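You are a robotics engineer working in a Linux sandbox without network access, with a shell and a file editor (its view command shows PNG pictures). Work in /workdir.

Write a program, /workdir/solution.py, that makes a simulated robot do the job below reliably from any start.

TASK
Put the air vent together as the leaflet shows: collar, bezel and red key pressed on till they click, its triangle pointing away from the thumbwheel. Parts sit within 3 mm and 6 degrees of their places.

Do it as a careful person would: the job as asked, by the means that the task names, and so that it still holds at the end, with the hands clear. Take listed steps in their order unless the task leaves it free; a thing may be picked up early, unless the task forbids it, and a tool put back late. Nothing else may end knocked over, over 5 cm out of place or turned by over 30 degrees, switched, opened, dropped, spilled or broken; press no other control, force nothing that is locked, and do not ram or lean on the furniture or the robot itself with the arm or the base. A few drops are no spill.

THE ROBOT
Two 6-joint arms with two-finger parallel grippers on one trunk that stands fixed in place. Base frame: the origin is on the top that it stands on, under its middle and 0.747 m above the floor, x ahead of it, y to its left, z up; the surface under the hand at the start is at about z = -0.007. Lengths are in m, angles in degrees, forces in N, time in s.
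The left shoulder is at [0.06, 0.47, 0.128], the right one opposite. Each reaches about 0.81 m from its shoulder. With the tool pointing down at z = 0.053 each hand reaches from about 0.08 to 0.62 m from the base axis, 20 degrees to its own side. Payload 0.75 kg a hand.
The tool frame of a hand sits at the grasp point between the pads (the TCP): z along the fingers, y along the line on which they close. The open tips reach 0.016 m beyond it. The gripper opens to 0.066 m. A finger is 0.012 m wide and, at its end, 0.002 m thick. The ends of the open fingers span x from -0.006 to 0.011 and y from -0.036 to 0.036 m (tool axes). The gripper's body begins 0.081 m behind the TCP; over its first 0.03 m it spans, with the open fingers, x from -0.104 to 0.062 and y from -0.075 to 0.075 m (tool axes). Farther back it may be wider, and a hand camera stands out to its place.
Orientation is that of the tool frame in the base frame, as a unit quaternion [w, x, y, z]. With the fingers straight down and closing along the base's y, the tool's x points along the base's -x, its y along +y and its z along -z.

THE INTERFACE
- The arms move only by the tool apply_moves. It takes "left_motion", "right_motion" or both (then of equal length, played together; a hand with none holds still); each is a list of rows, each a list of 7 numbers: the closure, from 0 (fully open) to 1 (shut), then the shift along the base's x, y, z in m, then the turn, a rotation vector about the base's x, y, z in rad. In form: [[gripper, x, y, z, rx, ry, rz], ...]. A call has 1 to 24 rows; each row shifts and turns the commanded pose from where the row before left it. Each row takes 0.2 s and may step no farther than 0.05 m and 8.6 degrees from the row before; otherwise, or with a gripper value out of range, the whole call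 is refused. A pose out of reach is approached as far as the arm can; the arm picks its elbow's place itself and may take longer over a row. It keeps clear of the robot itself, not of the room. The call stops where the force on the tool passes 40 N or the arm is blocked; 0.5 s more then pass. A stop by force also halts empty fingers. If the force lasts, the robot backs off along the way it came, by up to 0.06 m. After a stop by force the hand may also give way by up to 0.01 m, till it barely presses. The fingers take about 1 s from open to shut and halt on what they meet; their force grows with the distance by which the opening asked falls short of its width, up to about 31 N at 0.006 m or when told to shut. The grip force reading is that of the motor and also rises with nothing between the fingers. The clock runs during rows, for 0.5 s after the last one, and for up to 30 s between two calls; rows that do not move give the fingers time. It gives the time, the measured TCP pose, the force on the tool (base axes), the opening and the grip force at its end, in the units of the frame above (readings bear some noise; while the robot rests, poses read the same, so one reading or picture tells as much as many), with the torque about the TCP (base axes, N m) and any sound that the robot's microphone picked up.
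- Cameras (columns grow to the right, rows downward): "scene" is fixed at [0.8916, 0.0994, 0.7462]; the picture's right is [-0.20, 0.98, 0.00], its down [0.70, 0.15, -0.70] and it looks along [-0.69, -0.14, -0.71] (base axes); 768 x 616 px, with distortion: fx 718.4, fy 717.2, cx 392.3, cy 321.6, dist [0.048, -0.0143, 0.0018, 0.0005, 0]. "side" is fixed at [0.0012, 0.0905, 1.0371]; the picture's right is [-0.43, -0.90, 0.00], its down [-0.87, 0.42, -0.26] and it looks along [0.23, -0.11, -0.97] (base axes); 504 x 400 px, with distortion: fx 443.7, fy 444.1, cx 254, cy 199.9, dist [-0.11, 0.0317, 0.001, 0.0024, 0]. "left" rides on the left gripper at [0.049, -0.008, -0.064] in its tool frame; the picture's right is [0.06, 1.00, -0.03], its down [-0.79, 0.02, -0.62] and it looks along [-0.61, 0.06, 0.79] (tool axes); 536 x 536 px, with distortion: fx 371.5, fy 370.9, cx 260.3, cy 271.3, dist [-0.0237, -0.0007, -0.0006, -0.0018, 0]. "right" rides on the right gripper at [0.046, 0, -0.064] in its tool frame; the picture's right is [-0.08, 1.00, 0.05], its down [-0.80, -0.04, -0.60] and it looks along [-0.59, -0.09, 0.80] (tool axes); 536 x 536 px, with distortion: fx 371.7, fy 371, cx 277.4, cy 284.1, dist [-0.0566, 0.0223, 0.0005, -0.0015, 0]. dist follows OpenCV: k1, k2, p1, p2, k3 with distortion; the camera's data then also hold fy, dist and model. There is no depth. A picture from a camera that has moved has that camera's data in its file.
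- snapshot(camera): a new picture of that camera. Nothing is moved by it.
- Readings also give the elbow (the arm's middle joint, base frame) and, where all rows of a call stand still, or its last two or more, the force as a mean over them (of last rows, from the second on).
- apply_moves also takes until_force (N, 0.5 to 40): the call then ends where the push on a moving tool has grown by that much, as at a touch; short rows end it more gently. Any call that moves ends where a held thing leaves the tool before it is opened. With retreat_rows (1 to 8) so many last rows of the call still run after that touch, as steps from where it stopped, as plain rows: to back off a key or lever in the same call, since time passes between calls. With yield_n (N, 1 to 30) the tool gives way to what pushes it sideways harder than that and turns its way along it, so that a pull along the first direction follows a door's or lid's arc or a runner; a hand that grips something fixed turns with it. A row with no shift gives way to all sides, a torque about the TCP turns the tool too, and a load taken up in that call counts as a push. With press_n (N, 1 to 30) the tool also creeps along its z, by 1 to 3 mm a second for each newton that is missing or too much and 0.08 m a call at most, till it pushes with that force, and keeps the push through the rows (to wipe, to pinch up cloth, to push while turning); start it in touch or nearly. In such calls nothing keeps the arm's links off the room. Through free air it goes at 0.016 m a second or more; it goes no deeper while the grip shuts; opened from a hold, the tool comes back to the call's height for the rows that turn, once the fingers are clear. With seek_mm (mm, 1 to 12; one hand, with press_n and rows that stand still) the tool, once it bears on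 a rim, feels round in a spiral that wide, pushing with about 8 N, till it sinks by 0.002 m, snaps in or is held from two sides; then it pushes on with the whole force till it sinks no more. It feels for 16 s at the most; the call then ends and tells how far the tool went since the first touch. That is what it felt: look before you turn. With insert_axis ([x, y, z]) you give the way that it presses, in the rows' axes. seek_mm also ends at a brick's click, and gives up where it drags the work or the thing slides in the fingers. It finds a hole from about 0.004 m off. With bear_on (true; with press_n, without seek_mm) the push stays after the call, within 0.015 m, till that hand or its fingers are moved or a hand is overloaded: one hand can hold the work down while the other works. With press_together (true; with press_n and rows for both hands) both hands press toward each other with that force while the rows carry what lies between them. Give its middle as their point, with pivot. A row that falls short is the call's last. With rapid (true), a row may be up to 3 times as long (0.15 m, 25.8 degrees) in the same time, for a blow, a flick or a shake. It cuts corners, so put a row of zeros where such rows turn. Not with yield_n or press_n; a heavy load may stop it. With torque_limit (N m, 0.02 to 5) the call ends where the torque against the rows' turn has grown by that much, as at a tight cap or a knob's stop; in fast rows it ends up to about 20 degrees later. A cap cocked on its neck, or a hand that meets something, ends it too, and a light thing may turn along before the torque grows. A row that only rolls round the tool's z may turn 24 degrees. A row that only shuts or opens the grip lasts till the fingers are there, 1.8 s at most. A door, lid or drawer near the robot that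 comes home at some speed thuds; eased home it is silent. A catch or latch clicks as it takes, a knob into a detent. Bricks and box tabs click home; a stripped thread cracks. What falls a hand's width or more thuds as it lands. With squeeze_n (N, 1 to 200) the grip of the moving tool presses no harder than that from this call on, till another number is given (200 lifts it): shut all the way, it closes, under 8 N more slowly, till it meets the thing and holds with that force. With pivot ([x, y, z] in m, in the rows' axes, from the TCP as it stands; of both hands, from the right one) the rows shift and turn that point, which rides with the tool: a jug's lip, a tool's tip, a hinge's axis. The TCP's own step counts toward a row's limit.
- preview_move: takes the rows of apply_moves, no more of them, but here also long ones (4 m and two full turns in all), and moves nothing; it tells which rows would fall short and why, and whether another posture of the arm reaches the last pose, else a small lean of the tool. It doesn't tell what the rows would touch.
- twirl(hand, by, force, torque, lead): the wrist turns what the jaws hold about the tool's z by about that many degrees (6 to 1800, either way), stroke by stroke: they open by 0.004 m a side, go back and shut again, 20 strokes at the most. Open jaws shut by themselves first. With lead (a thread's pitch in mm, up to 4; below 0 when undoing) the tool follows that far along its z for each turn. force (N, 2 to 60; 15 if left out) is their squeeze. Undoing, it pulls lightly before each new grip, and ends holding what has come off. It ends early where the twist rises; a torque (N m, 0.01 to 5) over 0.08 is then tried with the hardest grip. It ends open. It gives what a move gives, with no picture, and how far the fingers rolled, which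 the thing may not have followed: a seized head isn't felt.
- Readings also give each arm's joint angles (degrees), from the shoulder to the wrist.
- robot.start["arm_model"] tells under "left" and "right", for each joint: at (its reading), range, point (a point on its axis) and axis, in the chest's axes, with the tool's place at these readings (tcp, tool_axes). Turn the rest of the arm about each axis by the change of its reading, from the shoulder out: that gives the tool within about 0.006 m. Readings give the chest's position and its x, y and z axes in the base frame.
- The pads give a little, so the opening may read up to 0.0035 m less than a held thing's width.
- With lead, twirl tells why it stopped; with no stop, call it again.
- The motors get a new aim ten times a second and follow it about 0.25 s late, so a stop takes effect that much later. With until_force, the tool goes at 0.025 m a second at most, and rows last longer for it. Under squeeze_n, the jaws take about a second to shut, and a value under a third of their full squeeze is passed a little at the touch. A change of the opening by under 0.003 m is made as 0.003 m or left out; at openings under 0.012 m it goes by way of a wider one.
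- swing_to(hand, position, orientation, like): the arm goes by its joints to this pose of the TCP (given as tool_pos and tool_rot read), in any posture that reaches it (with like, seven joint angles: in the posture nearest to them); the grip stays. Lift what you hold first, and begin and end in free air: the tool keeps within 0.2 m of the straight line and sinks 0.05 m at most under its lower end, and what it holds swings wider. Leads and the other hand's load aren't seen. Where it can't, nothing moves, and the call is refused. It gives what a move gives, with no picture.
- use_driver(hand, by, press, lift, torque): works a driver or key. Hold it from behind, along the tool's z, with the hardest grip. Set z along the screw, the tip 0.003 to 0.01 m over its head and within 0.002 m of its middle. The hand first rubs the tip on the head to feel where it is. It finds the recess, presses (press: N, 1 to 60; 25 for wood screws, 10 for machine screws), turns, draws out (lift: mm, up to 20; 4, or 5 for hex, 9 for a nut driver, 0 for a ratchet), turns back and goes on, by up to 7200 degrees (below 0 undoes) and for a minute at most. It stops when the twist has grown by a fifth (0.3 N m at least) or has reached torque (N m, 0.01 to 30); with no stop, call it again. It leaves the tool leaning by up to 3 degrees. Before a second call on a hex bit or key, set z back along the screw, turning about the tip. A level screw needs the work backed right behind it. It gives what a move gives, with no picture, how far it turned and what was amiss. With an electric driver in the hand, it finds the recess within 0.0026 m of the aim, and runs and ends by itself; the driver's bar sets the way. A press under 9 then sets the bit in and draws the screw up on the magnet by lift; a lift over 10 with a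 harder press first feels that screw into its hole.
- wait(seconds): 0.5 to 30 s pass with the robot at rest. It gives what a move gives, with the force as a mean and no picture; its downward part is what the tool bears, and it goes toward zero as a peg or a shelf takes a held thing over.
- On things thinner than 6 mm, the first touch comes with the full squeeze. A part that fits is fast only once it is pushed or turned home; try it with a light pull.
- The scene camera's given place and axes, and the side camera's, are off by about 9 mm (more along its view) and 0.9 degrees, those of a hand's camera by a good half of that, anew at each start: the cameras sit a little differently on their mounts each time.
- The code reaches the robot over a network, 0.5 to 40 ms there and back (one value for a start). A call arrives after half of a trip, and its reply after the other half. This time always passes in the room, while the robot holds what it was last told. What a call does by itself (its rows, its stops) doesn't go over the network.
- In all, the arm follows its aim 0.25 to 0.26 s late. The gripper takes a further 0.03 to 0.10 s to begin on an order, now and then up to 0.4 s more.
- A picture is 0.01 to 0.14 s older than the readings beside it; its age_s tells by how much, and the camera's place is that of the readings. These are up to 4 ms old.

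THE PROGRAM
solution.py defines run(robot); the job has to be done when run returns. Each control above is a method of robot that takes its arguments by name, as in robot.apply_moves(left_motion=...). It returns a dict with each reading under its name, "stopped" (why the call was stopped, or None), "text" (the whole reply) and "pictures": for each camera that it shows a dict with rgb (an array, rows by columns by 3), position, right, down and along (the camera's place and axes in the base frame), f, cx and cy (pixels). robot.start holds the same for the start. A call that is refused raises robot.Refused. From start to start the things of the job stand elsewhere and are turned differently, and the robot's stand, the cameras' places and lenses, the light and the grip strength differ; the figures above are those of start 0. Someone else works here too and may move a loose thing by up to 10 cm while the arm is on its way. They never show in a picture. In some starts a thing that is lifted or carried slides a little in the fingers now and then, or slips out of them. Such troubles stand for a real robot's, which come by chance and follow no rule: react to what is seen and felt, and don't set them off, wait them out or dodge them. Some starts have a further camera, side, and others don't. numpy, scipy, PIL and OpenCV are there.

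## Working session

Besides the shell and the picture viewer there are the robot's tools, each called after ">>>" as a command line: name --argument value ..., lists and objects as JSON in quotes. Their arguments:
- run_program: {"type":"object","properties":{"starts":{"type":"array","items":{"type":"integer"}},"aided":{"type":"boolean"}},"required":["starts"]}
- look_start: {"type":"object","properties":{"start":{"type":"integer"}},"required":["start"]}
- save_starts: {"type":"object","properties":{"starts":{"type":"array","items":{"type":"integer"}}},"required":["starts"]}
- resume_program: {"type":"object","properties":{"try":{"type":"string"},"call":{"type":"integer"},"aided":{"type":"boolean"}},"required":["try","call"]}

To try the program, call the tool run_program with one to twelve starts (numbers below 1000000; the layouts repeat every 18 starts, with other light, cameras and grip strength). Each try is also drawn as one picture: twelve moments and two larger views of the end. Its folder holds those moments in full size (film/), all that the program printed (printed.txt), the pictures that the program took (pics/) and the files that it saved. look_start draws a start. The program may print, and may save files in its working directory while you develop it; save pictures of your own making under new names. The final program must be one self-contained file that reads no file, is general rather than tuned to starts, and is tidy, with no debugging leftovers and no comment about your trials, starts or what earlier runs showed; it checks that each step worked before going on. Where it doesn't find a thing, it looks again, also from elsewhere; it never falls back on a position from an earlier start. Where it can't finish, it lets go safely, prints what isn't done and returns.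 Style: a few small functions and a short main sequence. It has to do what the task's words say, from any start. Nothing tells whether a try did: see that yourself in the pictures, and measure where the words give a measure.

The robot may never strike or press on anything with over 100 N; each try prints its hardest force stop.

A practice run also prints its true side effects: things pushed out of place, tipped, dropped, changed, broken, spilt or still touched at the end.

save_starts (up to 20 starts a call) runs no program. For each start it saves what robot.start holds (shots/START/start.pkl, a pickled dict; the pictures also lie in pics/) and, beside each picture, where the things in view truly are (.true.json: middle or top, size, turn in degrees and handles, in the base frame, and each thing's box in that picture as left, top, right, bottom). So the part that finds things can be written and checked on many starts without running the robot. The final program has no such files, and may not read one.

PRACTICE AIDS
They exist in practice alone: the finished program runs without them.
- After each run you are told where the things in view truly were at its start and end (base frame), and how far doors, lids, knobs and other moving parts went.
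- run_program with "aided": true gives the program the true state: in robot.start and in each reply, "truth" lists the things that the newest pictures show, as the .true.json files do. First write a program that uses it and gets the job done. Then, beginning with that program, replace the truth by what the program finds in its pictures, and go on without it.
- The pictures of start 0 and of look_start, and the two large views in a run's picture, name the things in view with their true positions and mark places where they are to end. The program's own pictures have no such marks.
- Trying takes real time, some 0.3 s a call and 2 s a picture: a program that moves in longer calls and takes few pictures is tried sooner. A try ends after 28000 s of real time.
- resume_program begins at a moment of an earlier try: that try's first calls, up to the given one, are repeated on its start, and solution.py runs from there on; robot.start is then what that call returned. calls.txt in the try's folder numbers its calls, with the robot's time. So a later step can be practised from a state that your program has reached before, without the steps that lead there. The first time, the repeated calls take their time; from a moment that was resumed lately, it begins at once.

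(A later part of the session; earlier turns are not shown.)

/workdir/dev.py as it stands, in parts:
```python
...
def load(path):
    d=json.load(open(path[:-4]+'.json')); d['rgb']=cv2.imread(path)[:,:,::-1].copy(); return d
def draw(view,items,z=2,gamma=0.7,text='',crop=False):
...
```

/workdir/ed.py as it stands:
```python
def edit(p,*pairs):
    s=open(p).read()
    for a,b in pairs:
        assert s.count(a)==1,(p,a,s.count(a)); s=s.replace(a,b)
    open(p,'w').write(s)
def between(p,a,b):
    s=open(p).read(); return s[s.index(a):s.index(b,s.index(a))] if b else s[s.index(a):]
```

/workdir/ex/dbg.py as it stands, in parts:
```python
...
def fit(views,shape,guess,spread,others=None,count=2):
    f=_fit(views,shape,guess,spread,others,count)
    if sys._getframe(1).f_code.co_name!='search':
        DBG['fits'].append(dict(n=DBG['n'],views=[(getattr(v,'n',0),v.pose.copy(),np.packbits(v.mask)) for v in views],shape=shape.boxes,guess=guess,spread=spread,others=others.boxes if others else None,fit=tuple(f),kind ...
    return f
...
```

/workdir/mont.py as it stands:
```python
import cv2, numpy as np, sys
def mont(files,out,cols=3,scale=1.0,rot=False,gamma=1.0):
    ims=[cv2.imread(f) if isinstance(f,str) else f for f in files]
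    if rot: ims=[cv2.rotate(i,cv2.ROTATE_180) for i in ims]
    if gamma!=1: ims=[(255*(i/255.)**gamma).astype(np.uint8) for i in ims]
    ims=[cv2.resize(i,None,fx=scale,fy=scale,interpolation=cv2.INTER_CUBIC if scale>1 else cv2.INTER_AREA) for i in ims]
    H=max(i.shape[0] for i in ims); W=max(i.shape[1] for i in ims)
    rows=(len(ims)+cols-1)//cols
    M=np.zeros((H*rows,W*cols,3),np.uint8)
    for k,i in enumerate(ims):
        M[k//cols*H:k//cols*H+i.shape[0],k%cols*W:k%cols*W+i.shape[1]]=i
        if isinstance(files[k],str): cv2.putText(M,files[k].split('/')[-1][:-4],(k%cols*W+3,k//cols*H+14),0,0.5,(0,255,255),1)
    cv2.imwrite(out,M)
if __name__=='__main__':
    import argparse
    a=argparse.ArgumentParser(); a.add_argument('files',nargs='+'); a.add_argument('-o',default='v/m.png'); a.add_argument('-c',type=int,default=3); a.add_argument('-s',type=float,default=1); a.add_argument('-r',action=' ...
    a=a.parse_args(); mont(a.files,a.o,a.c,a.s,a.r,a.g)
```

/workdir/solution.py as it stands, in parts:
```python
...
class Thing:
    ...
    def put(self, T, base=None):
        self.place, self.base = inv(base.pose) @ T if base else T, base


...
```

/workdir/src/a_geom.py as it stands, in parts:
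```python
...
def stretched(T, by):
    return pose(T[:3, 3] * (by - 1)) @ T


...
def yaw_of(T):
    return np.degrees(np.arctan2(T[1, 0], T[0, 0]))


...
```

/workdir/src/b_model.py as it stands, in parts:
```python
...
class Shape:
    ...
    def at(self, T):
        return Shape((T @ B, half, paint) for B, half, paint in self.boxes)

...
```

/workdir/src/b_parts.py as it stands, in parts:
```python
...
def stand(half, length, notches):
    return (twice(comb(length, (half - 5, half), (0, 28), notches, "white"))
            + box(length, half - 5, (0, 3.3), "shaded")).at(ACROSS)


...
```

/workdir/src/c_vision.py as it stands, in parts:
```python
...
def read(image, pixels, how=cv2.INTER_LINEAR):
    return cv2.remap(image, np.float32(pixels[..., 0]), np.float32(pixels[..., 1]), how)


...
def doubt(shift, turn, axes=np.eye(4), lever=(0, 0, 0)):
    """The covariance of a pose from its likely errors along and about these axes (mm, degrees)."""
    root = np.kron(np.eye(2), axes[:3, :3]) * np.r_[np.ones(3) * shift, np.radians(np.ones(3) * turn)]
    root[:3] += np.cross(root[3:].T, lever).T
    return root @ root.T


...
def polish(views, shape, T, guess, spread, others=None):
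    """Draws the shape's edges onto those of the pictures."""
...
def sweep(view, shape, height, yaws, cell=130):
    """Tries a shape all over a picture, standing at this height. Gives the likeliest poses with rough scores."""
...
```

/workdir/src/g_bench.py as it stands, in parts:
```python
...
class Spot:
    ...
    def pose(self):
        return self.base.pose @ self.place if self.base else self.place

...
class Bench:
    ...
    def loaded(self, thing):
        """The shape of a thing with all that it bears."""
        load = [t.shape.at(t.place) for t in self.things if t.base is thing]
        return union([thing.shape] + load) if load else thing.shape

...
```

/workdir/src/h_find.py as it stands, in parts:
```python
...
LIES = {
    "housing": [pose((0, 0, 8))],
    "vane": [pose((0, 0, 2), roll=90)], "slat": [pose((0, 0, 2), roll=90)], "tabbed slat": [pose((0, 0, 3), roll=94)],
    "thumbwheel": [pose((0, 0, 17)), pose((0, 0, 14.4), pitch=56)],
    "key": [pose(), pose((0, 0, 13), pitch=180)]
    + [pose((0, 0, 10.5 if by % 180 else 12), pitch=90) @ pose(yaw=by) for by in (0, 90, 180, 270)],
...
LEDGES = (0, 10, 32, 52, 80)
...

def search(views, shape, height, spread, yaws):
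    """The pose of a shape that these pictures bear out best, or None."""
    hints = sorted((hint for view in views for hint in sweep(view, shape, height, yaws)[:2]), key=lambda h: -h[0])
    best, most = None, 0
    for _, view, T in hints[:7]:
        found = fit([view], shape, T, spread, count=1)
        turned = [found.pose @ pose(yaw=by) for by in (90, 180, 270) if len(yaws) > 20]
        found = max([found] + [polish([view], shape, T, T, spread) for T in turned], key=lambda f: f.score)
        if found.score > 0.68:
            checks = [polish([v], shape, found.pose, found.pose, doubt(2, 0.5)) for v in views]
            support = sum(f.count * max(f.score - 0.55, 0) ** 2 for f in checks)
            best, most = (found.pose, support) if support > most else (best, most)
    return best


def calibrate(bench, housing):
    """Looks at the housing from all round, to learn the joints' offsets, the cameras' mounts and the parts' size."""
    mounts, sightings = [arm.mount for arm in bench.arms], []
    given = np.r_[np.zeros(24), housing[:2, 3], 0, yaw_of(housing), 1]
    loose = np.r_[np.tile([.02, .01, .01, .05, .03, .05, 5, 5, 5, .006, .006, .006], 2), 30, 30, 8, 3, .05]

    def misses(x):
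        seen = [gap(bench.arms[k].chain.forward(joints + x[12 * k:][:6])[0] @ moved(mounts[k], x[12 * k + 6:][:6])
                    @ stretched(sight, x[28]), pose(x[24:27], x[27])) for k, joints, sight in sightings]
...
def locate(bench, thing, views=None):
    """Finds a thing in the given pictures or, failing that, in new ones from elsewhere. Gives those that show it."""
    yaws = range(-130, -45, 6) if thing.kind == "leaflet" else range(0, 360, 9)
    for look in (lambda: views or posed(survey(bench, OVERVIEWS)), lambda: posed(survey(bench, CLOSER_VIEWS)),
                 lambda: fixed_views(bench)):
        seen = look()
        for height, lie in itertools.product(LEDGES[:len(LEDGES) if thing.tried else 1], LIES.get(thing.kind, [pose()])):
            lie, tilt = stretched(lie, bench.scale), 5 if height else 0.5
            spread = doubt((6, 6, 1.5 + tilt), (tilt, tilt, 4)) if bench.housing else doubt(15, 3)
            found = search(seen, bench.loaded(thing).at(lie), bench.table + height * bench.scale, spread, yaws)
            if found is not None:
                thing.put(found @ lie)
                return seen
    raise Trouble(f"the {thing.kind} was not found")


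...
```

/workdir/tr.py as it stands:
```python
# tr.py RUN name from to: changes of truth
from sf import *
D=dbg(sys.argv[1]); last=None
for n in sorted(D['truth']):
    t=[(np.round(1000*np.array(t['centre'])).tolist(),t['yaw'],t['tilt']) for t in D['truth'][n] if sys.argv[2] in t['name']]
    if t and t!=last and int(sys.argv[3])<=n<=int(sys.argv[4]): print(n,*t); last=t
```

```bash
cd /workdir && cat src/d_kin.py src/e_fingers.py src/f_arm.py; cat ex/dbg.py ex/full.py mk.sh t_loc.py
```

```text
# ---------------------------------------------------------------- an arm's joints

DOWN = pose(pitch=180)


class Chain:
    """The six joints of an arm (rad), after the robot's own arm model."""

    def __init__(self, start, side):
        model = start["arm_model"][side]
        self.used = [i for i, axis in enumerate(model["axis"]) if any(axis)]
        chest = pose(1000 * np.array(start["chest position"]))
        self.axes = unit(np.array(model["axis"])[self.used])
        self.points = apply(chest, 1000 * np.array(model["point"])[self.used])
        self.rest, self.ranges = (np.radians(model[key])[self.used] for key in ("at", "range"))
        self.tool = chest @ pose(1000 * np.array(model["tcp"]))
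        self.tool[:3, :3] = Rotation.from_matrix(np.transpose(model["tool_axes"])).as_matrix()
        T, J, (_, shoulder, elbow, _, wrist, _) = self.forward(np.zeros(6))
        self.lengths = norm(np.diff([shoulder, elbow, wrist, T[:3, 3]], axis=0), axis=1)
        self.crook, self.senses = np.arcsin(unit(elbow - shoulder)[0]), np.sign(J[3:].sum(0))

    def forward(self, joints):
        """The tool's pose, how it moves with each joint, and where the joints are."""
        T, points, axes = np.eye(4), [], []
        turns = Rotation.from_rotvec(self.axes * (joints - self.rest)[:, None]).as_matrix()
        for point, axis, turn in zip(self.points, self.axes, turns):
            points.append(apply(T, point))
            axes.append(T[:3, :3] @ axis)
            T[:3, 3] += T[:3, :3] @ (point - turn @ point)
            T[:3, :3] = T[:3, :3] @ turn
        T, points, axes = T @ self.tool, np.array(points), np.array(axes)
        return T, np.c_[np.cross(axes, T[:3, 3] - points), axes].T, points

    def inverse(self, T):
        """The joints that put the tool at T with the elbow up. Out of reach, the elbow comes out stretched."""
        upper, fore, hand = self.lengths
        x, y, z = T[:3, 3] - hand * T[:3, 2] - self.points[1]
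        waist, slope, span = np.arctan2(y, x), np.arctan2(np.hypot(x, y), z), norm([x, y, z])
        a, b = (np.arccos(min((m * m + span * span - n * n) / (2 * m * span), 1))
                for m, n in ((upper, fore), (fore, upper)))
        wrist = Rotation.from_euler("ZY", [waist, slope + b]).inv() * Rotation.from_matrix(T[:3, :3])
        return np.r_[waist, slope - a - self.crook, a + b + self.crook, wrist.as_euler("ZYZ")] * self.senses

# ---------------------------------------------------------------- the robot's own shape

TIP = pose((3.3, 0, 16))  # between the fingertips, in the tool's frame
GRIPPER = (box((-35, 40), 75, (-111, -81), "black") + box((-104, 62), 25, (-135, -78), "black")
           + box(35, 35, (-220, -111), "black") + box((40, 62), 12, (-78, -56), "black"))
ROBOT = (drum(23, 46, 8, "black").at(pose((0, 0, 22), pitch=90)) + box(28, 36, (45, 100), "black")
         + box((-60, 20), 22, (100, 600), "black")
         + union((box((-142, 162), 102, (-10, 10), "black") + box((-110, 122), 62, (0, 150), "black"))
                 .at(pose((0, y, 0))) for y in (-470, 470)))


def finger(side, width, back):
    """The corners of a finger's section, this far behind its tip, in the tool's frame."""
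    tip = np.array([(x, y, 16) for x in (-1.7, 8.3) for y in (0, 1.5)])
    root = np.array([(x, y, -24) for x in (-16, 16) for y in (3.9, 19.4)])
    return (tip + (root - tip) * back / 40 + [0, width / 2, 0]) * [1, side, 1]


def hide_fingers(view, tool, width):
    for side in (-1, 1):
        corners = apply(inv(view.pose) @ tool, np.r_[finger(side, width, 0), finger(side, width, 80)])
        if corners[:4, 2].min() > 30:
            hull = cv2.convexHull(np.int32(view.project(corners)))
            cv2.fillConvexPoly(view.mask, hull, 0)
            cv2.polylines(view.mask, [hull], True, 0, 7)


def fit_mount(view, mount, width):
    """The camera's pose in the tool's frame, from the outline of the dark fingers."""
    T, prior = view.pose @ inv(mount), inv(doubt(2, 0.1))
    for search in (10, 8, 5, 3, 2, 1.5, 1.5):
        points, normals = [], []
        for side in (-1, 1):
            corners = np.r_[finger(side, width, 0), finger(side, width, 30)]
            pixels = motion(view, T, corners)[0]
            hull = cv2.convexHull(np.float32(pixels), returnPoints=False)[:, 0]
            for a, b in zip(hull, np.roll(hull, -1)):
                n = int(norm(pixels[b] - pixels[a]) / 2) * (min(a, b) < 4)
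                points += list(np.linspace(corners[a], corners[b], n))
                normals += [unit(pixels[b] - pixels[a])[::-1] * [1, -1]] * n
        (pixels, J), normals = motion(view, T, np.array(points)), np.array(normals)
        miss, clear = nearest_edges(view, pixels, normals, np.tile([1.0, 0], (len(points), 1)), search)
        J = (J * normals[..., None]).sum(1)
        weighted = J.T * clear / (1 + (miss / search) ** 2) ** 2 / 3
        T = moved(T, np.linalg.solve(weighted @ J + prior, weighted @ miss + prior @ gap(T, view.pose @ inv(mount))))
    return Fit(inv(T) @ view.pose, np.mean((np.abs(miss) < 1.5) & (clear > 0.3)), len(points))


# ---------------------------------------------------------------- moving an arm

TOUCH = 12  # N; the joints' friction alone stays under this
STIFFNESS = 1000 * np.array([43, 265, 227, 10, 37, 10])  # of the joints, in N mm per rad


class Trouble(Exception):
    """A step did not work."""


class Bump(Trouble):
    """An arm was stopped by force."""


def latch_sounds(reply):
    return re.findall("snap|click|pop", str(reply.get("heard")))


class Arm:
    """One arm. Its pose is the tool's true one, as far as the offsets of the joints' readings are known.

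    A joint hangs off its aim by its sag, and follows the aim only after some play; both are learnt as it moves.
    """

    def __init__(self, robot, side, sounds):
        self.robot, self.side, self.sounds, self.chain = robot, side, sounds, Chain(robot.start, side)
        self.offsets, self.drift, self.closure = np.zeros(6), np.zeros(6), 0.0
        self.play = np.radians([0.15, 0.7, 0.43, 0.15, 0.2, 0.15])
        self.mount = inv(self.take_in(robot.start)) @ View(robot.start["pictures"][side]).pose
        self.aim = self.joints + self.sag(self.joints)

    @property
    def pose(self):
        return self.chain.forward(self.joints + self.offsets)[0]

    def sag(self, joints):
        reach = norm((self.chain.forward(joints)[2][4] - self.chain.points[1])[:2])
        return np.radians([0, -0.0028 * (reach - 250), -0.45, 0, -0.1, 0]) + self.drift

    def take_in(self, reply):
        T = pose(1000 * np.array(reply[self.side + "_tool_pos"]))
        T[:3, :3] = Rotation.from_quat(np.roll(reply[self.side + "_tool_rot"], -1)).as_matrix()
        self.joints, self.width = self.chain.inverse(T), 1000 * reply[self.side + "_gripper_width"]
        self.force = np.array(reply[self.side + "_force"])
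        return T

    def send(self, aims):
        rows = []
        for aim in aims:
            step = gap(self.chain.forward(self.aim)[0], self.chain.forward(aim)[0])
            n = int(max(norm(step[:3]) / 35, norm(step[3:]) / 0.14)) + 1
            rows += [[self.closure, *(step[:3] / n / 1000), *(step[3:] / n)]] * n
            self.aim = aim
        for first in range(0, len(rows), 24):
            reply = self.robot.apply_moves(**{self.side + "_motion": rows[first:first + 24]})
            self.take_in(reply)
            self.sounds += latch_sounds(reply)
            if reply["stopped"] or "out of reach" in reply["text"]:
                self.aim = self.joints.copy()
                why = reply["stopped"] or "out of reach"
                raise (Bump if "force" in why else Trouble)(f"the {self.side} arm did not get there ({why})")

    def follow(self, path):
        """Goes through a list of true joint angles."""
        self.drift *= 0.5
        aims = [joints - self.offsets + self.sag(joints) for joints in path]
        aims[-1] += self.play * np.clip((path[-1] - path[-2]) / 0.01, -1, 1)
        self.send(aims[1:] + aims[-1:])

    def nudge(self, target, push=None):
        """One short move toward a pose. The smallest corrections are left to the wrist, which sticks least.

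        With a push (force and torque), the hand also bears on what it touches, and lets that guide it.
        """
        T, J, _ = self.chain.forward(self.joints + self.offsets)
        step, guided = self.chain.inverse(target) - self.chain.inverse(T), push is not None
        load, free = J.T @ push / STIFFNESS if guided else 0, np.abs(step) > np.radians([0.1, 0.15, 0.15, -1, -1, 0.2])
        J[3:] *= 40
        step[free], step[~free] = np.linalg.lstsq(J[:, free], J @ step, rcond=None)[0], 0
        way, goal = np.sign(step) * (np.abs(step) > np.radians(0.07)), self.joints + step
        self.send([goal + self.sag(goal) + way * self.play + load])
        gain = np.array([0, 0.4, 0.4, 0, 0, 0]) if guided else 0.4
        self.drift = np.clip(self.drift + gain * (goal - self.joints), -0.025, 0.025)

    def glide(self, target, within=0.6, push=None):
        """Goes straight to a pose nearby in short steps. It ends early where it comes down on something."""
        start, step, heard = self.pose, gap(self.pose, target), len(self.sounds)
        shares = np.linspace(0, 1, int(max(norm(step[:3]) / 6, norm(step[3:]) / 0.1)) + 2)[1:]
        for share in [*shares, *[1] * (5 if push is None else 2)]:
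            self.nudge(self.level_with(moved(start, share * step)), push)
            if self.force[2] > TOUCH:
                self.drift[1:3] = 0
            if (norm(gap(self.pose, self.level_with(target)) * [1, 1, 0.6, 30, 30, 50]) < within
                    or step[2] < 2 and (self.force[2] > TOUCH or self.sounds[heard:])):
                break

    def level_with(self, T):
        """The pose at the hand's own height, if that is near enough: the heavy joints would only hunt about it."""
        above = self.pose[2, 3] - T[2, 3]
        return raised(T, above) if -2.2 < above < 1 else T

    def rise(self, by):
        self.glide(raised(self.pose, by), 4, np.zeros(6))

    def relax(self):
        """Stops pushing on whatever the hand has met."""
        self.drift[:] = 0
        self.send([self.joints + self.sag(self.joints)])

    def open_to(self, width):
        self.closure = float(np.clip(1 - width / 66, 0, 1))
        self.send([self.aim] * 2)


# ---- debugging
import pickle, time, sys
np.set_printoptions(precision=1,suppress=True,linewidth=200)
DBG=dict(fits=[],moves=[],nudges={},states={},n=0,truth={})
class Spy:
    def __init__(s,r): s.r=r; s.start=r.start; s.Refused=r.Refused; DBG['start']=r.start
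    def __getattr__(s,name):
        def call(**k):
            o=getattr(s.r,name)(**k); DBG['n']+=1
            t=o.get('truth') or []
            if t: DBG['truth'][DBG['n']]=t['things'] if isinstance(t,dict) else t
            if name!='snapshot': DBG['moves'].append((DBG['n'],name,k,{a:b for a,b in o.items() if a not in('pictures','truth')}))
            return o
        return call
_pic=Bench.picture
def picture(self,cam):
    v=_pic(self,cam); v.n=DBG['n']; return v
Bench.picture=picture
_nudge=Arm.nudge
def nudge(self,target,push=None):
    T0=self.pose; _nudge(self,target,push); DBG['nudges'][DBG['n']]=(T0,target,self.pose,self.drift.copy())
Arm.nudge=nudge
_fit=fit
def fit(views,shape,guess,spread,others=None,count=2):
    f=_fit(views,shape,guess,spread,others,count)
    if sys._getframe(1).f_code.co_name!='search':
        DBG['fits'].append(dict(n=DBG['n'],views=[(getattr(v,'n',0),v.pose.copy(),np.packbits(v.mask)) for v in views],shape=shape.boxes,guess=guess,spread=spread,others=others.boxes if others else None,fit=tuple(f),kind=getattr(sys._getframe(1).f_locals.get('thing'),'kind','')))
    return f
fit_=fit
def dump(): 
    import gzip; pickle.dump(DBG,gzip.open('dbg.pkl.gz','wb',1))
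def true_near(kind,T):
    t=DBG['truth'][max(DBG['truth'])] if DBG['truth'] else []
    t=[x for x in t if kind.split()[-1] in x['name'] and 'stand' not in x['name']]
    if t:
        x=min(t,key=lambda x:norm(1000*np.array(x['centre'])-T[:3,3])); return x['centre'],x['yaw'],x['tilt']
def save_state(b):
    r=b.robot
    for o in [b]+b.arms: o.robot=None
    idx=lambda t: None if t is None else ('arm',b.arms.index(t)) if t in b.arms else ('thing',b.things.index(t))
    DBG['states'][DBG['n']]=pickle.dumps(dict(arms=[{k:v for k,v in a.__dict__.items() if k not in('robot','chain','sounds')} for a in b.arms],things=[({k:v for k,v in t.__dict__.items() if k not in('base','shape','tried','slot')}|dict(tried=[(m.cost,b.arms.index(m.arm),m.tool,m.width,m.turn,(m.spot.place,idx(m.spot.base))) for m in t.tried],slot=t.slot and (t.slot.place,idx(t.slot.base))),t.shape.boxes,idx(t.base)) for t in b.things],bench={k:v for k,v in b.__dict__.items() if k not in('robot','arms','things','housing','sounds')}))
    for o in [b]+b.arms: o.robot=r
def load_state(b,blob):
    S=pickle.loads(blob); b.__dict__.update(S['bench']); b.things=[Thing(d['kind'],1) for d,_,_ in S['things']]; b.housing=b.things[0]
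    for a,d in zip(b.arms,S['arms']): a.__dict__.update(d)
    for t,(d,boxes,i) in zip(b.things,S['things']): t.__dict__.update(d); t.shape=Shape(boxes); sp=lambda s: s and Spot(s[0],s[1] and b.things[s[1][1]]); t.slot=sp(d.get('slot')); t.tried=[Move(m[0],b.arms[m[1]],*m[2:5],sp(m[5]) if m[5:] else None) for m in d.get('tried',[])]; t.base=i and (b.arms if i[0]=='arm' else b.things)[i[1]]

_tipped=tipped
def tipped(bench,slat):
    save_state(bench); t=_tipped(bench,slat)
    if t: print('TIPPED',DBG['n'])
    return t
_misfit=misfit
def misfit(part,spot):
    m=_misfit(part,spot); who=sys._getframe(1).f_code.co_name
    DBG.setdefault('misfit',[]).append((DBG['n'],who,part.kind,m,to_step(inv(spot.pose)@part.pose)*[1,1,1,57,57,57],DBG['fits'][-1]['fit'][1]))
    LINE.append('%s%.1f'%(who[0],m)); return m
LINE=[]
_install=install
def install(bench,part,seat):
    save_state(bench); n=DBG['n']; LINE.clear()
    try: _install(bench,part,seat)
    finally: print(part.kind,n,*LINE,*bench.sounds)
_press=press
def press(bench,part):
    save_state(bench); n=DBG['n']
    try: _press(bench,part)
    finally: LINE.append('F%.0f'%max(m[3][s+'_force'][2] for m in DBG['moves'] if m[0]>n for s in ('left','right')))
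_carry=carry
def carry(bench,part,move):
    save_state(bench); LINE.append('%s:%.1f'%(move.arm.side[0].upper() if move.arm else '-',move.cost))
    try: return _carry(bench,part,move)
    except Trouble: LINE.append('!%d'%DBG['n']); save_state(bench); raise
_run=run
def run(robot):
    t0=time.time()
    try: _run(Spy(robot))
    finally: dump(); print(DBG['n'],round(time.time()-t0))
#!/bin/bash
# usage: mk.sh tail.py  -> solution.py
cd /workdir; cat src/[a-y]_*.py "$@" > solution.py; python3 -m py_compile solution.py && wc -l solution.py
# t_loc.py RUN kind from to : offline locate on the hand pictures of a run
from sf import *
import dev
r,kind,a,e=sys.argv[1],sys.argv[2],int(sys.argv[3]),int(sys.argv[4]); D=dbg(r); b=state(r,max(a,min(D['states'])),D)
def views_between(r,D,b,a,e):
    out=[]; M={m[0]:m for m in D['moves']}
    for n in range(1,e+1):
        if n in M:
            for arm in b.arms: arm.take_in(M[n][3])
        elif n>=a:
            f=picfile(r,n); v=View(load(f)); v.n=n; v.camera=os.path.basename(f)[:-4].split('_')[1]
            if v.camera in('left','right'): arm=b.arms[v.camera=='right']; v.pose=arm.pose@arm.mount
            else: v.pose=b.cameras.get(v.camera,v.pose)
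            for arm in b.arms: hide_fingers(v,arm.pose,arm.width)
            out.append(v)
    return out
V=views_between(r,D,b,a,e); t=next((t for t in b.things if t.kind==kind and t.base is not b.housing),None) or next(t for t in b.things if t.kind==kind); t0=time.time()
if len(sys.argv)>5: t.tried=[1]
dev.survey=lambda *a:[]; dev.fixed_views=lambda b:[]
try:
    locate(b,t,V); print(t.pose[:3,3],Rotation.from_matrix(t.pose[:3,:3]).as_euler('ZYX',degrees=True),time.time()-t0)
    sc=[polish([v],t.shape,t.pose,t.pose,doubt(2,.5)) for v in V]; print([(v.n,round(f.score,2),int(f.count)) for v,f in zip(V,sc)])
    mont([draw(v,[(t.shape,t.pose)],z=3,crop=True) for v,f in zip(V,sc) if f.count>20],'v/f.png',4)
except Trouble as x: print(x,time.time()-t0)
print([(t['centre'],t['yaw'],t['tilt']) for n in sorted(D['truth']) if a<=n<=e for t in D['truth'][n] if kind.split()[-1] in t['name'] and 'stand' not in t['name'] and (t['tilt']>3 or kind not in BLADES)][-1:])
```

```bash
cd /workdir && grep -n "wheel stand" src/*; cat dev.py sf.py | head -120; ls; ls runs* 2>/dev/null | tail -30
```

```text
src/b_parts.py:24:    "wheel stand": stand(17, 16, (0,)),
import os
os.environ['OMP_NUM_THREADS']=os.environ['OPENBLAS_NUM_THREADS']='1'
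import json, glob, pickle, time, sys
for _f in sorted(glob.glob('/workdir/src/[a-y]_*.py')): exec(compile(open(_f).read(),_f,'exec'))
from mont import mont
np.set_printoptions(precision=2,suppress=True,linewidth=200)
def load(path):
    d=json.load(open(path[:-4]+'.json')); d['rgb']=cv2.imread(path)[:,:,::-1].copy(); return d
def draw(view,items,z=2,gamma=0.7,text='',crop=False):
    im=(255*(view.rgb[:,:,::-1]/255)**gamma).astype(np.uint8)
    im[view.mask==0]=im[view.mask==0]*0.7+[0,40,0]
    im=cv2.resize(im,None,fx=z,fy=z,interpolation=cv2.INTER_CUBIC); allp=[]
    for k,it in enumerate(items):
        p,n,c,_=outline(view,*it,most=3000)
        if len(p)==0: continue
        px=motion(view,it[1],p)[0]; m,cl=nearest_edges(view,px,n,c,1.2); allp.append(px)
        for q,nn,mm,cc in zip(px,n,m,cl):
            q=(q+.5)*z-.5; t=np.array([nn[1],-nn[0]])*1.5
            cv2.line(im,tuple(np.int32((q-t)*16)),tuple(np.int32((q+t)*16)),[(0,255,0),(255,255,0),(0,255,255)][k%3] if abs(mm)<1.5 and cc>0.25 else (0,0,255),1,cv2.LINE_AA,4)
    if crop and allp:
        a=np.vstack(allp); lo=np.maximum(a.min(0)-15,0)*z; hi=(a.max(0)+15)*z; im=im[int(lo[1]):int(hi[1]),int(lo[0]):int(hi[0])].copy()
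    if view.step==2: im=cv2.rotate(im,cv2.ROTATE_180)
    cv2.putText(im,text,(3,16),0,0.55,(0,255,255),1)
    return im
SV=[0,1,2,4,7,9,11,12,13,15,16,17]
NM={'vent housing':'housing','vent collar':'collar','vent bezel':'bezel','hazard key':'key'}
def truth(s,d=None):
    T={}
    for k in (s%18,s%18+18):
        for f in glob.glob(f'/workdir/shots/{k}/pics/*.true.json'):
            for t in json.load(open(f))['things']: T[t['name']]=t
    if d: T.update(d['TRU'])
    sc=T['vent collar']['size'][0]*1000/185.6; tz=T['vent collar']['foot_top_z'][0]*1000
    out={NM.get(n,n):pose((t['centre'][0]*1000,t['centre'][1]*1000,tz+sc*{'vent housing':8,'thumbwheel':17,'tabbed slat':24.8}.get(n,0)),t['yaw']) for n,t in T.items()}
    return out,sc,tz
def sv(s): return pickle.load(open(f'/workdir/data/sv/{s}.pkl','rb'))
def calviews(s):
    d=sv(s); x,S=pickle.load(open('/workdir/data/cal.pkl','rb'))[s]; V=[]
    for p in d['P']:
        v=View(p['pic']); v.tag=p['tag']
        if p['tag']!='fixed':
            k=('left','right').index(p['side']); m=moved(p['mount'],x[12*k+6:][:6]); tl=Chain(d['start'],p['side']).forward(p['joints']+x[12*k:][:6])[0]; v.pose=tl@m; hide_fingers(v,tl,p['width'])
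        V.append(v)
    return (V,*truth(s,d))
def wire(v,shape,z=1,im=None,col=(0,255,0)):
    if im is None: im=cv2.resize((255*(v.rgb[:,:,::-1]/255)**.6).astype(np.uint8),None,fx=z,fy=z,interpolation=cv2.INTER_CUBIC)
    for B,h,_ in shape.boxes:
        c=np.array(list(itertools.product((-1,1),repeat=3))); P=apply(inv(v.pose)@B,c*h); p=(v.project(P)+.5)*z-.5
        for i in range(8):
            for j in range(i):
                if np.abs(c[i]-c[j]).sum()==2 and min(P[i,2],P[j,2])>20: cv2.line(im,tuple(np.int32(p[i]*16)),tuple(np.int32(p[j]*16)),col,1,cv2.LINE_AA,4)
    return im
# usage: sf.py RUN [fit indices]  -> lists fits or draws them to v/f.png
from dev import *
import gzip
def rundir(r): return sorted(glob.glob(f'/workdir/runs/{r}*'))[0] if not os.path.isdir(f'/workdir/runs/{r}') else f'/workdir/runs/{r}'
def dbg(r): return pickle.load(gzip.open(rundir(r)+'/dbg.pkl.gz'))
def picfile(r,n):
    calls=[int(l.split()[0]) for l in open(rundir(r)+'/calls.txt') if 'snapshot' in l]
    fs=sorted(glob.glob(f'{rundir(r)}/pics/*.png'),key=lambda f:int(os.path.basename(f).split('_')[0]))
    return fs[len(fs)-len(calls)+calls.index(n)]
def views_of(r,f):
    out=[]
    for n,P,m in f['views']:
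        v=View(load(picfile(r,n))); v.pose=P; v.mask=np.unpackbits(m)[:v.mask.size].reshape(v.mask.shape); out.append(v)
    return out
if __name__=='__main__':
    r=sys.argv[1]; D=dbg(r)
    if len(sys.argv)==2:
        for i,f in enumerate(D['fits']): print(i,f['n'],[v[0] for v in f['views']],f['kind'],'%.2f %d'%f['fit'][1:],gap(f['guess'],f['fit'][0])*[1,1,1,57,57,57])
    else:
        ims=[]
        for i in map(int,sys.argv[2:]):
            f=D['fits'][i]
            for v in views_of(r,f):
                ims.append(draw(v,[(Shape(f['shape']),f['fit'][0],Shape(f['others']) if f['others'] else None)],z=float(os.environ.get('Z',1.5)),text=f"{i} {f['kind']} {f['fit'][1]:.2f}",crop=bool(os.environ.get('CROP'))))
        mont(ims,'v/f.png',int(os.environ.get('C',2)))
def state(r,n,D=None):
    D=D or dbg(r)
    class R: start=D['start']
    src=open('/workdir/ex/dbg.py').read(); exec(src[src.index('def load_state'):],globals())
    b=Bench(R); load_state(b,D['states'][max(k for k in D['states'] if k<=n)]); return b
__pycache__
bias.py
bundle.py
ctl.py
data
dev.py
ed.py
ev.py
ex
gs.py
heard.py
hl.py
kp.py
lg.py
mf.py
mk.sh
mont.py
old
pics
runs
sf.py
shots
sl.py
sl2.py
solution.py
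src
start0
t.py
t2.py
t_cal.py
t_find.py
t_h.py
t_leaf.py
t_leaf2.py
t_loc.py
t_mount.py
t_plan.py
t_seq.py
tr.py
tt.py
v
012_start159
012_start18
012_start37
012_start58
012_start79
012_start99
015_start139
015_start29
015_start30
015_start35
015_start37
015_start79
016_start139
016_start29
016_start30
016_start37
016_start40
016_start79
017_start300
017_start301
017_start302
017_start303
017_start304
017_start305
017_start306
017_start307
017_start308
017_start309
017_start310
017_start311
```

View /workdir/start0/pics/000_scene.png

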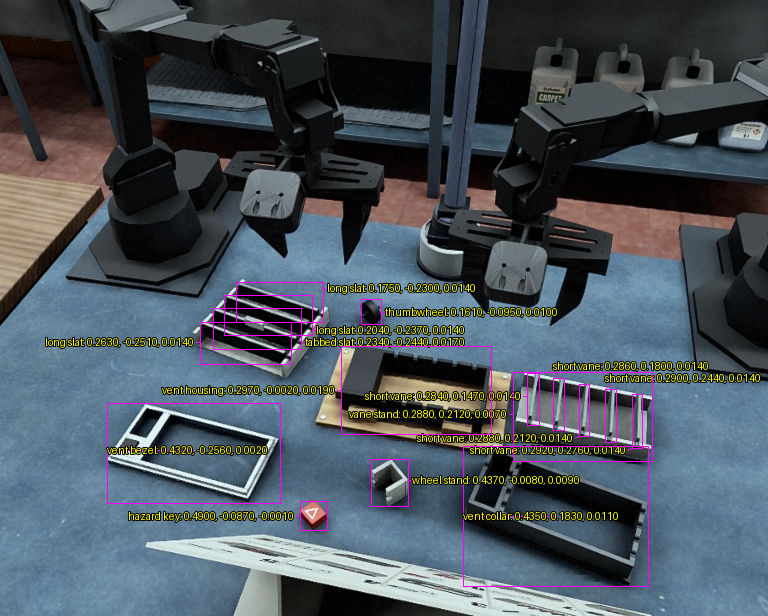

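```bash
cd /workdir && grep -n "wheel stand" old/*/*.py | cut -c1-220; python3 - <<'E'
import json,glob,numpy as np,os
rows=[]
for d in sorted(glob.glob('shots/*'),key=lambda d:int(d.split('/')[1])):
    T={}
    for f in glob.glob(d+'/pics/*.true.json'):
        for t in json.load(open(f))['things']: T[t['name']]=t
    if 'wheel stand' in T:
        ws=np.array(T['wheel stand']['centre'])*1000
        ds={k:np.linalg.norm(np.array(T[k]['centre'][:2])*1000-ws[:2]) for k in ('thumbwheel','hazard key','vent collar','vent bezel') if k in T}
        rows.append((d.split('/')[1],{k[-5:]:int(v) for k,v in ds.items()},T.get('thumbwheel',{}).get('tilt'),T.get('hazard key',{}).get('tilt')))
print(len(rows))
for k in ('wheel','d key','ollar','bezel'): print(k,sorted(r[1][k] for r in rows if k in r[1])[:12])
print(set(r[2] for r in rows),set(r[3] for r in rows))
E
```

```text
old/src_013/b_parts.py:24:    "wheel stand": stand(17, 16, (0,)),
old/src_016/b_parts.py:24:    "wheel stand": stand(17, 16, (0,)),
57
wheel [66, 66, 66, 66, 78, 78, 78, 78, 81, 81, 81, 82]
d key [81, 94, 94, 94, 94, 95, 95, 105, 105, 105, 105, 118]
ollar [191, 191, 216, 216, 216, 216, 274, 274, 277, 282, 282, 282]
bezel [145, 145, 171, 172, 185, 185, 185, 185, 186, 186, 186, 186]
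{0, 34, 11, None} {0}
```

```bash
cd /workdir && python3 - <<'E'
import json,glob,numpy as np,os
for d in sorted(glob.glob('shots/*'),key=lambda d:int(d.split('/')[1])):
    T={}
    for f in glob.glob(d+'/pics/*.true.json'):
        for t in json.load(open(f))['things']: T[t['name']]=t
    w=T.get('thumbwheel')
    if not w or w['tilt'] or d.endswith('/0'): print(d,w and {k:w[k] for k in w if k!='box'})
E
python3 tr.py 017_start310 thumbwheel 0 2000 | tail -5
```

```text
shots/0 {'name': 'thumbwheel', 'centre': [0.161, -0.095, 0.01], 'size': [0.032, 0.034, 0.034], 'yaw': -39.0, 'tilt': 0, 'foot_top_z': [-0.007, 0.027]}
shots/3 {'name': 'thumbwheel', 'centre': [0.355, -0.105, 0.012], 'size': [0.034, 0.036, 0.036], 'yaw': 81.0, 'tilt': 11, 'foot_top_z': [-0.01, 0.033]}
shots/15 {'name': 'thumbwheel', 'centre': [0.378, 0.022, 0.012], 'size': [0.033, 0.035, 0.035], 'yaw': 114.0, 'tilt': 34, 'foot_top_z': [-0.012, 0.037]}
shots/21 {'name': 'thumbwheel', 'centre': [0.355, -0.105, 0.012], 'size': [0.034, 0.036, 0.036], 'yaw': 81.0, 'tilt': 11, 'foot_top_z': [-0.01, 0.033]}
shots/33 {'name': 'thumbwheel', 'centre': [0.378, 0.022, 0.012], 'size': [0.033, 0.035, 0.035], 'yaw': 114.0, 'tilt': 34, 'foot_top_z': [-0.012, 0.037]}
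shots/201 {'name': 'thumbwheel', 'centre': [0.355, -0.105, 0.012], 'size': [0.034, 0.036, 0.036], 'yaw': 81.0, 'tilt': 11, 'foot_top_z': [-0.01, 0.033]}
shots/213 {'name': 'thumbwheel', 'centre': [0.378, 0.022, 0.012], 'size': [0.033, 0.035, 0.035], 'yaw': 114.0, 'tilt': 34, 'foot_top_z': [-0.012, 0.037]}
shots/219 {'name': 'thumbwheel', 'centre': [0.355, -0.105, 0.012], 'size': [0.034, 0.036, 0.036], 'yaw': 81.0, 'tilt': 11, 'foot_top_z': [-0.01, 0.033]}
shots/231 {'name': 'thumbwheel', 'centre': [0.378, 0.022, 0.012], 'size': [0.033, 0.035, 0.035], 'yaw': 114.0, 'tilt': 34, 'foot_top_z': [-0.012, 0.037]}
shots/235 None
shots/237 {'name': 'thumbwheel', 'centre': [0.355, -0.105, 0.012], 'size': [0.034, 0.036, 0.036], 'yaw': 81.0, 'tilt': 11, 'foot_top_z': [-0.01, 0.033]}
1 ([298.0, -16.0, 6.0], -46.0, 0)
674 ([348.0, 13.0, 4.0], 148.0, 92)
676 ([367.0, 26.0, 3.0], -94.0, 57)
```

```bash
cd /workdir && python3 - <<'E'
from ed import *
edit('src/b_parts.py',('''    "wheel stand": stand(17, 16, (0,)),\n''',''))
edit('src/h_find.py',
('''    """The pose of a shape that these pictures bear out best, or None."""
''','''    """The poses at which these pictures seem to show a shape, each after how well they all bear it out."""
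'''),
('''    best, most = None, 0
''',''),
('''            support = sum(f.count * max(f.score - 0.55, 0) ** 2 for f in checks)
            best, most = (found.pose, support) if support > most else (best, most)
    return best
''','''            yield sum(f.count * max(f.score - 0.55, 0) ** 2 for f in checks), found.pose
'''),
('''        for height, lie in itertools.product(LEDGES[:len(LEDGES) if thing.tried else 1], LIES.get(thing.kind, [pose()])):
            lie, tilt = stretched(lie, bench.scale), 5 if height else 0.5
            spread = doubt((6, 6, 1.5 + tilt), (tilt, tilt, 4)) if bench.housing else doubt(15, 3)
            found = search(seen, bench.loaded(thing).at(lie), bench.table + height * bench.scale, spread, yaws)
            if found is not None:
                thing.put(found @ lie)
                return seen
''','''        for height in LEDGES if thing.tried else LEDGES[:1]:
            level, tilt = bench.table + height * bench.scale, 5 if height else 0.5
            spread = doubt((6, 6, 1.5 + tilt), (tilt, tilt, 4)) if bench.housing else doubt(15, 3)
            found = [(support, T @ lie) for lie in lies for support, T in search(seen, shape.at(lie), level, spread, yaws)]
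            if DEBUG: print([(round(s,1),T[:3,3].round(),round(T[2,2],1)) for s,T in found])
            if found:
                thing.put(max(found, key=lambda f: f[0])[1])
                return seen
'''),
('''    for look in (lambda''','''    shape, lies = bench.loaded(thing), [stretched(lie, bench.scale) for lie in LIES.get(thing.kind, [pose()])]
    for look in (lambda'''))
E
sed -i 's/^import dev$/import dev; dev.DEBUG=1/' t_loc.py; python3 t_loc.py 017_start310 thumbwheel 680 708 | cut -c1-1500
```

```text
[(np.float64(3.0), array([367.,  19.,   5.]), np.float64(1.0)), (np.float64(30.8), array([369.,  20.,   5.]), np.float64(0.6)), (np.float64(21.8), array([371.,  18.,   5.]), np.float64(0.6)), (np.float64(21.8), array([370.,  21.,   4.]), np.float64(0.6)), (np.float64(22.8), array([371.,  18.,   5.]), np.float64(0.6)), (np.float64(11.3), array([370.,  35.,   4.]), np.float64(0.6)), (np.float64(4.8), array([369.,  34.,   4.]), np.float64(0.6)), (np.float64(27.3), array([368.,  21.,   4.]), np.float64(0.6))]
[369.18  19.97   4.72] [44.16 55.99 -0.04] 10.93855357170105
[(690, np.float64(0.48), 134), (691, np.float64(0.72), 120), (692, np.float64(0.76), 104), (695, 0.0, 0), (697, np.float64(0.52), 122), (699, np.float64(0.35), 124), (701, 0.0, 0), (703, 0.0, 0), (705, np.float64(0.8), 101), (707, np.float64(0.84), 98)]
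[([0.367, 0.026, 0.003], -94.0, 57)]
```

View /workdir/v/f.png

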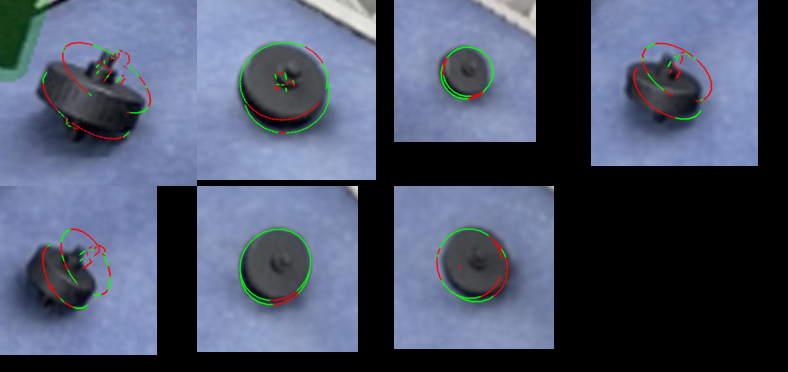

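```bash
cd /workdir && cp v/f.png v/f1.png; for r in 300 301 302; do python3 t_loc.py 017_start$r key 1 24 | sed 's/np.float64//g;s/array//g' | cut -c1-1200; done
```

```text
[((73.8), ([120., 287., -10.]), (1.0)), ((74.9), ([120., 284., -10.]), (1.0)), ((73.7), ([120., 288., -10.]), (1.0)), ((74.7), ([120., 284.,  -8.]), (1.0)), ((73.2), ([120., 284.,  -9.]), (1.0)), ((4.7), ([568., -28.,  -9.]), (1.0)), ((72.3), ([118., 284., -10.]), (1.0)), ((54.1), ([121., 284.,   4.]), (-1.0)), ((54.1), ([121., 284.,   4.]), (-1.0)), ((55.7), ([118., 284.,   1.]), (-1.0)), ((55.7), ([118., 284.,   1.]), (-1.0)), ((55.2), ([120., 284.,   2.]), (-1.0)), ((55.2), ([120., 284.,   2.]), (-1.0)), ((55.2), ([119., 284.,   2.]), (-1.0)), ((7.4), ([120., 284.,   2.]), (-0.0)), ((5.3), ([120., 284.,   2.]), (-0.0)), ((9.8), ([121., 286.,   1.]), (-0.0)), ((7.5), ([120., 284.,   2.]), (-0.0)), ((5.3), ([120., 284.,   2.]), (-0.0)), ((10.5), ([121., 286.,   1.]), (-0.0))]
[120.21 284.21  -9.53] [-16.85   0.01  -0.01] 33.153240442276
[(3, (0.95), 111), (5, (0.92), 111), (7, (0.89), 111), (9, (0.93), 129), (11, 0.0, 0), (13, (0.9), 97), (15, 0.0, 0), (17, 0.0, 0), (19, 0.0, 0), (21, 0.0, 0), (23, 0.0, 0)]
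[([0.119, 0.286, -0.003], -16.0, 0)]
[((71.2), ([326.,  32.,  -8.]), (1.0)), ((107.5), ([329.,  32.,  -9.]), (1.0)), ((82.7), ([325.,  29.,  -8.]), (1.0)), ((70.7), ([325.,  29.,  -8.]), (1.0)), ((106.7), ([327.,  33.,  -8.]), (1.0)), ((105.6), ([326.,  32.,  -8.]), (1.0)), ((109.2), ([329.,  32.,  -9.]), (1.0)), ((88.9), ([327.,  33.,   5.]), (-1.0)), ((88.9), ([327.,  33.,   5.]), (-1.0)), ((83.3), ([325.,  30.,   5.]), (-1.0)), ((83.3), ([325.,  30.,   5.]), (-1.0)), ((110.1), ([328.,  32.,   4.]), (-1.0)), ((110.1), ([328.,  32.,   4.]), (-1.0)), ((113.3), ([330.,  32.,   3.]), (-1.0)), ((5.8), ([325.,  42.,   3.]), (-0.0)), ((5.8), ([325.,  42.,   3.]), (-0.0))]
[329.68  32.1    2.99] [  -0.73   -0.02 -179.91] 36.313682079315186
[(3, 0.0, 0), (5, (0.96), 66), (7, (0.97), 68), (9, 0.0, 0), (11, 0.0, 0), (13, (0.93), 67), (15, (0.92), 69), (17, 0.0, 0), (19, (0.96), 43), (21, (0.99), 33), (23, (0.93), 73)]
[([0.326, 0.033, -0.001], 179.0, 0)]
[((78.3), ([396.,  78.,   1.]), (1.0)), ((78.5), ([396.,  79.,   0.]), (1.0)), ((52.1), ([396.,  78.,   1.]), (1.0)), ((59.0), ([398.,  80.,   0.]), (1.0)), ((79.6), ([398.,  80.,   0.]), (1.0)), ((78.2), ([396.,  79.,  -0.]), (1.0)), ((63.2), ([398.,  79.,   1.]), (1.0)), ((67.4), ([397.,  79.,  11.]), (-1.0)), ((67.4), ([397.,  79.,  11.]), (-1.0)), ((66.9), ([396.,  78.,  13.]), (-1.0)), ((66.9), ([396.,  78.,  13.]), (-1.0)), ((59.2), ([398.,  79.,  13.]), (-1.0)), ((59.2), ([398.,  79.,  13.]), (-1.0)), ((61.9), ([398.,  80.,  12.]), (-1.0)), ((1.8), ([386.,  78.,  12.]), (-0.0)), ((2.4), ([394.,  68.,  11.]), (0.0)), ((1.8), ([386.,  78.,  12.]), (-0.0)), ((3.7), ([390.,  80.,  10.]), (-0.0)), ((3.3), ([390.,  80.,  10.]), (-0.0)), ((2.7), ([394.,  68.,  11.]), (0.0))]
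[398.1   79.67   0.41] [-0.75 -0.03 -0.02] 31.588621139526367
[(3, 0.0, 0), (5, (0.94), 105), (7, (0.94), 104), (9, 0.0, 0), (11, 0.0, 0), (13, (0.91), 94), (15, (0.91), 96), (17, 0.0, 0), (19, (0.94), 27), (21, (0.92), 134), (23, 0.0, 0)]
[([0.393, 0.078, 0.006], -1.0, 0)]
```

```bash
cd /workdir && python3 - <<'E'
from ed import *
s=open('src/h_find.py').read()
a=s.index('def search('); b=s.index('def calibrate(')
s=s[:a]+'''def search(views, shape, height, spread, yaws):
    """The poses at which one or other of these pictures seems to show a shape."""
    hints = sorted((hint for view in views for hint in sweep(view, shape, height, yaws)[:2]), key=lambda h: -h[0])
    for _, view, rough in hints[:7]:
        rough = fit([view], shape, rough, spread, count=1).pose
        for T in [rough @ pose(yaw=by) for by in range(0, np.ptp(yaws) - 20, 90 if np.ptp(yaws) < 180 else 30)]:
            found = polish([view], shape, T, T, spread)
            if found.score > 0.68:
                yield found.pose


def support(views, shape, T):
    """How well the pictures together bear out that a shape stands at T."""
    checks = [polish([view], shape, T, T, doubt(2, 0.5)) for view in views]
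    return sum(f.count * max(f.score - 0.55, 0) ** 2 for f in checks)


'''+s[b:]
a=s.index('            found = [(support, T'); b=s.index('                return seen')
s=s[:a]+'''            found = [(support(seen, shape, T @ lie) * (2 if lie is lies[0] else 1), T @ lie)
                     for lie in lies for T in search(seen, shape.at(lie), level, spread, yaws)]
            if DEBUG: print([(round(s,1),T[:3,3].round(),round(T[2,2],1),round(yaw_of(T))) for s,T in sorted(found,key=lambda f:-f[0])[:12]],len(found))
            if found:
                thing.put(max(found, key=lambda f: f[0])[1])
'''+s[b:]
open('src/h_find.py','w').write(s)
E
python3 t_loc.py 017_start310 thumbwheel 680 708 | sed 's/np.float64//g;s/array//g'| cut -c1-1500; cp v/f.png v/f1.png; for r in 301; do python3 t_loc.py 017_start$r key 1 24 | sed 's/np.float64//g;s/array//g' | cut -c1-1200; done
```

```text
[((22.6), ([369.,  20.,   5.]), (0.6), 43), ((20.8), ([369.,  22.,   4.]), (0.6), 88), ((20.7), ([369.,  20.,   5.]), (0.6), 32), ((20.7), ([368.,  21.,   4.]), (0.6), 26), ((20.4), ([371.,  19.,   5.]), (0.6), 84), ((20.3), ([371.,  18.,   5.]), (0.6), 32), ((20.3), ([371.,  18.,   6.]), (0.6), 24), ((20.1), ([371.,  17.,   6.]), (0.6), 53), ((19.0), ([369.,  20.,   5.]), (0.6), 14), ((17.1), ([370.,  21.,   4.]), (0.6), 93), ((16.8), ([370.,  34.,   4.]), (0.6), -41), ((16.5), ([371.,  19.,   5.]), (0.6), 94)] 41
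[368.91  19.67   5.14] [43.45 55.99 -0.07] 13.756827592849731
[(690, (0.49), 135), (691, (0.72), 120), (692, (0.76), 103), (695, 0.0, 0), (697, (0.51), 123), (699, (0.35), 124), (701, 0.0, 0), (703, 0.0, 0), (705, (0.8), 101), (707, (0.84), 98)]
[([0.367, 0.026, 0.003], -94.0, 57)]
[((219.0), ([329.,  32., -10.]), (1.0), 179), ((217.2), ([329.,  32., -10.]), (1.0), 179), ((214.6), ([327.,  33.,  -9.]), (1.0), 179), ((212.7), ([327.,  32.,  -8.]), (1.0), 178), ((166.6), ([327.,  32.,  -9.]), (1.0), 174), ((163.5), ([325.,  29.,  -9.]), (1.0), 177), ((151.3), ([325.,  29.,  -8.]), (1.0), 176), ((78.2), ([327.,  33.,  -9.]), (1.0), -1), ((77.7), ([326.,  32.,  -9.]), (1.0), -2), ((66.5), ([330.,  32.,   3.]), (-1.0), -1), ((66.5), ([330.,  32.,   3.]), (-1.0), 179), ((64.5), ([328.,  32.,   4.]), (-1.0), -1)] 55
[329.39  32.04  -9.86] [179.22  -0.08   0.05] 37.29314827919006
[(3, 0.0, 0), (5, (0.92), 137), (7, (0.94), 133), (9, 0.0, 0), (11, 0.0, 0), (13, (0.91), 118), (15, (0.9), 121), (17, 0.0, 0), (19, (0.94), 56), (21, (0.95), 80), (23, (0.91), 150)]
[([0.326, 0.033, -0.001], 179.0, 0)]
```

View /workdir/v/f1.png

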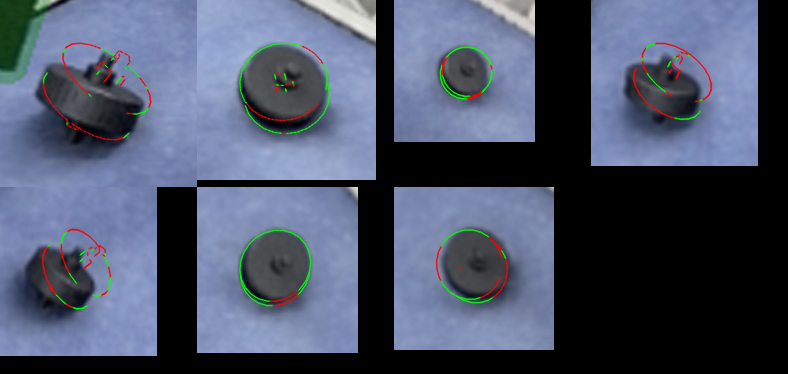

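```bash
cd /workdir && cat > t3.py <<'E'
import sys; sys.argv=['x','017_start310','thumbwheel','680','708']
s=open('t_loc.py').read(); exec(s[:s.index('try:')])
R=[]
for yaw in range(0,360,30):
    T=pose((367,26,b.table+14),yaw,56)
    f=fit(V,t.shape,T,doubt(3,8)); R.append(f)
    print(yaw,round(f.score,2),f.pose[:3,3],f.pose[:3,0],round(yaw_of(f.pose)),round(support(V,t.shape,f.pose)))
f=max(R,key=lambda f:f.score); print(b.table,b.scale)
sc=[polish([v],t.shape,f.pose,f.pose,doubt(2,.5)) for v in V]; print([(v.n,round(g.score,2),int(g.count)) for v,g in zip(V,sc)])
mont([draw(v,[(t.shape,f.pose)],z=3,crop=True) for v,g in zip(V,sc) if g.count>20],'v/f.png',4)
E
python3 t3.py | sed 's/np.float64//g'
```

```text
0 0.63 [373.07  25.13  -1.23] [ 0.6   0.1  -0.79] 10 17
30 0.62 [373.13  25.1   -1.36] [ 0.6   0.16 -0.78] 15 16
60 0.63 [372.95  24.88  -1.22] [ 0.46  0.24 -0.85] 27 18
90 0.62 [370.85  23.07   2.29] [ 0.01  0.64 -0.77] 89 26
120 0.61 [371.32  23.55   1.93] [-0.05  0.62 -0.78] 95 17
150 0.48 [369.87  21.75   3.47] [-0.2   0.38 -0.9 ] 117 4
180 0.44 [374.7   27.34   0.08] [-0.37  0.09 -0.92] 167 0
210 0.41 [365.29  29.21   4.86] [-0.57 -0.31 -0.76] -151 1
240 0.42 [374.21  21.3   -4.38] [-0.07 -0.53 -0.84] -98 4
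270 0.43 [370.39  28.5    2.16] [ 0.31 -0.59 -0.74] -62 14
300 0.55 [372.24  25.11   0.31] [ 0.42 -0.22 -0.88] -28 10
330 0.6 [373.38  23.74  -2.27] [ 0.49  0.2  -0.85] 22 22
-9.345086687802274 0.9330022585129939
[(690, (0.65), 120), (691, (0.7), 123), (692, (0.78), 106), (695, 0.0, 0), (697, (0.69), 121), (699, (0.57), 120), (701, 0.0, 0), (703, 0.0, 0), (705, (0.77), 98), (707, (0.64), 118)]
```

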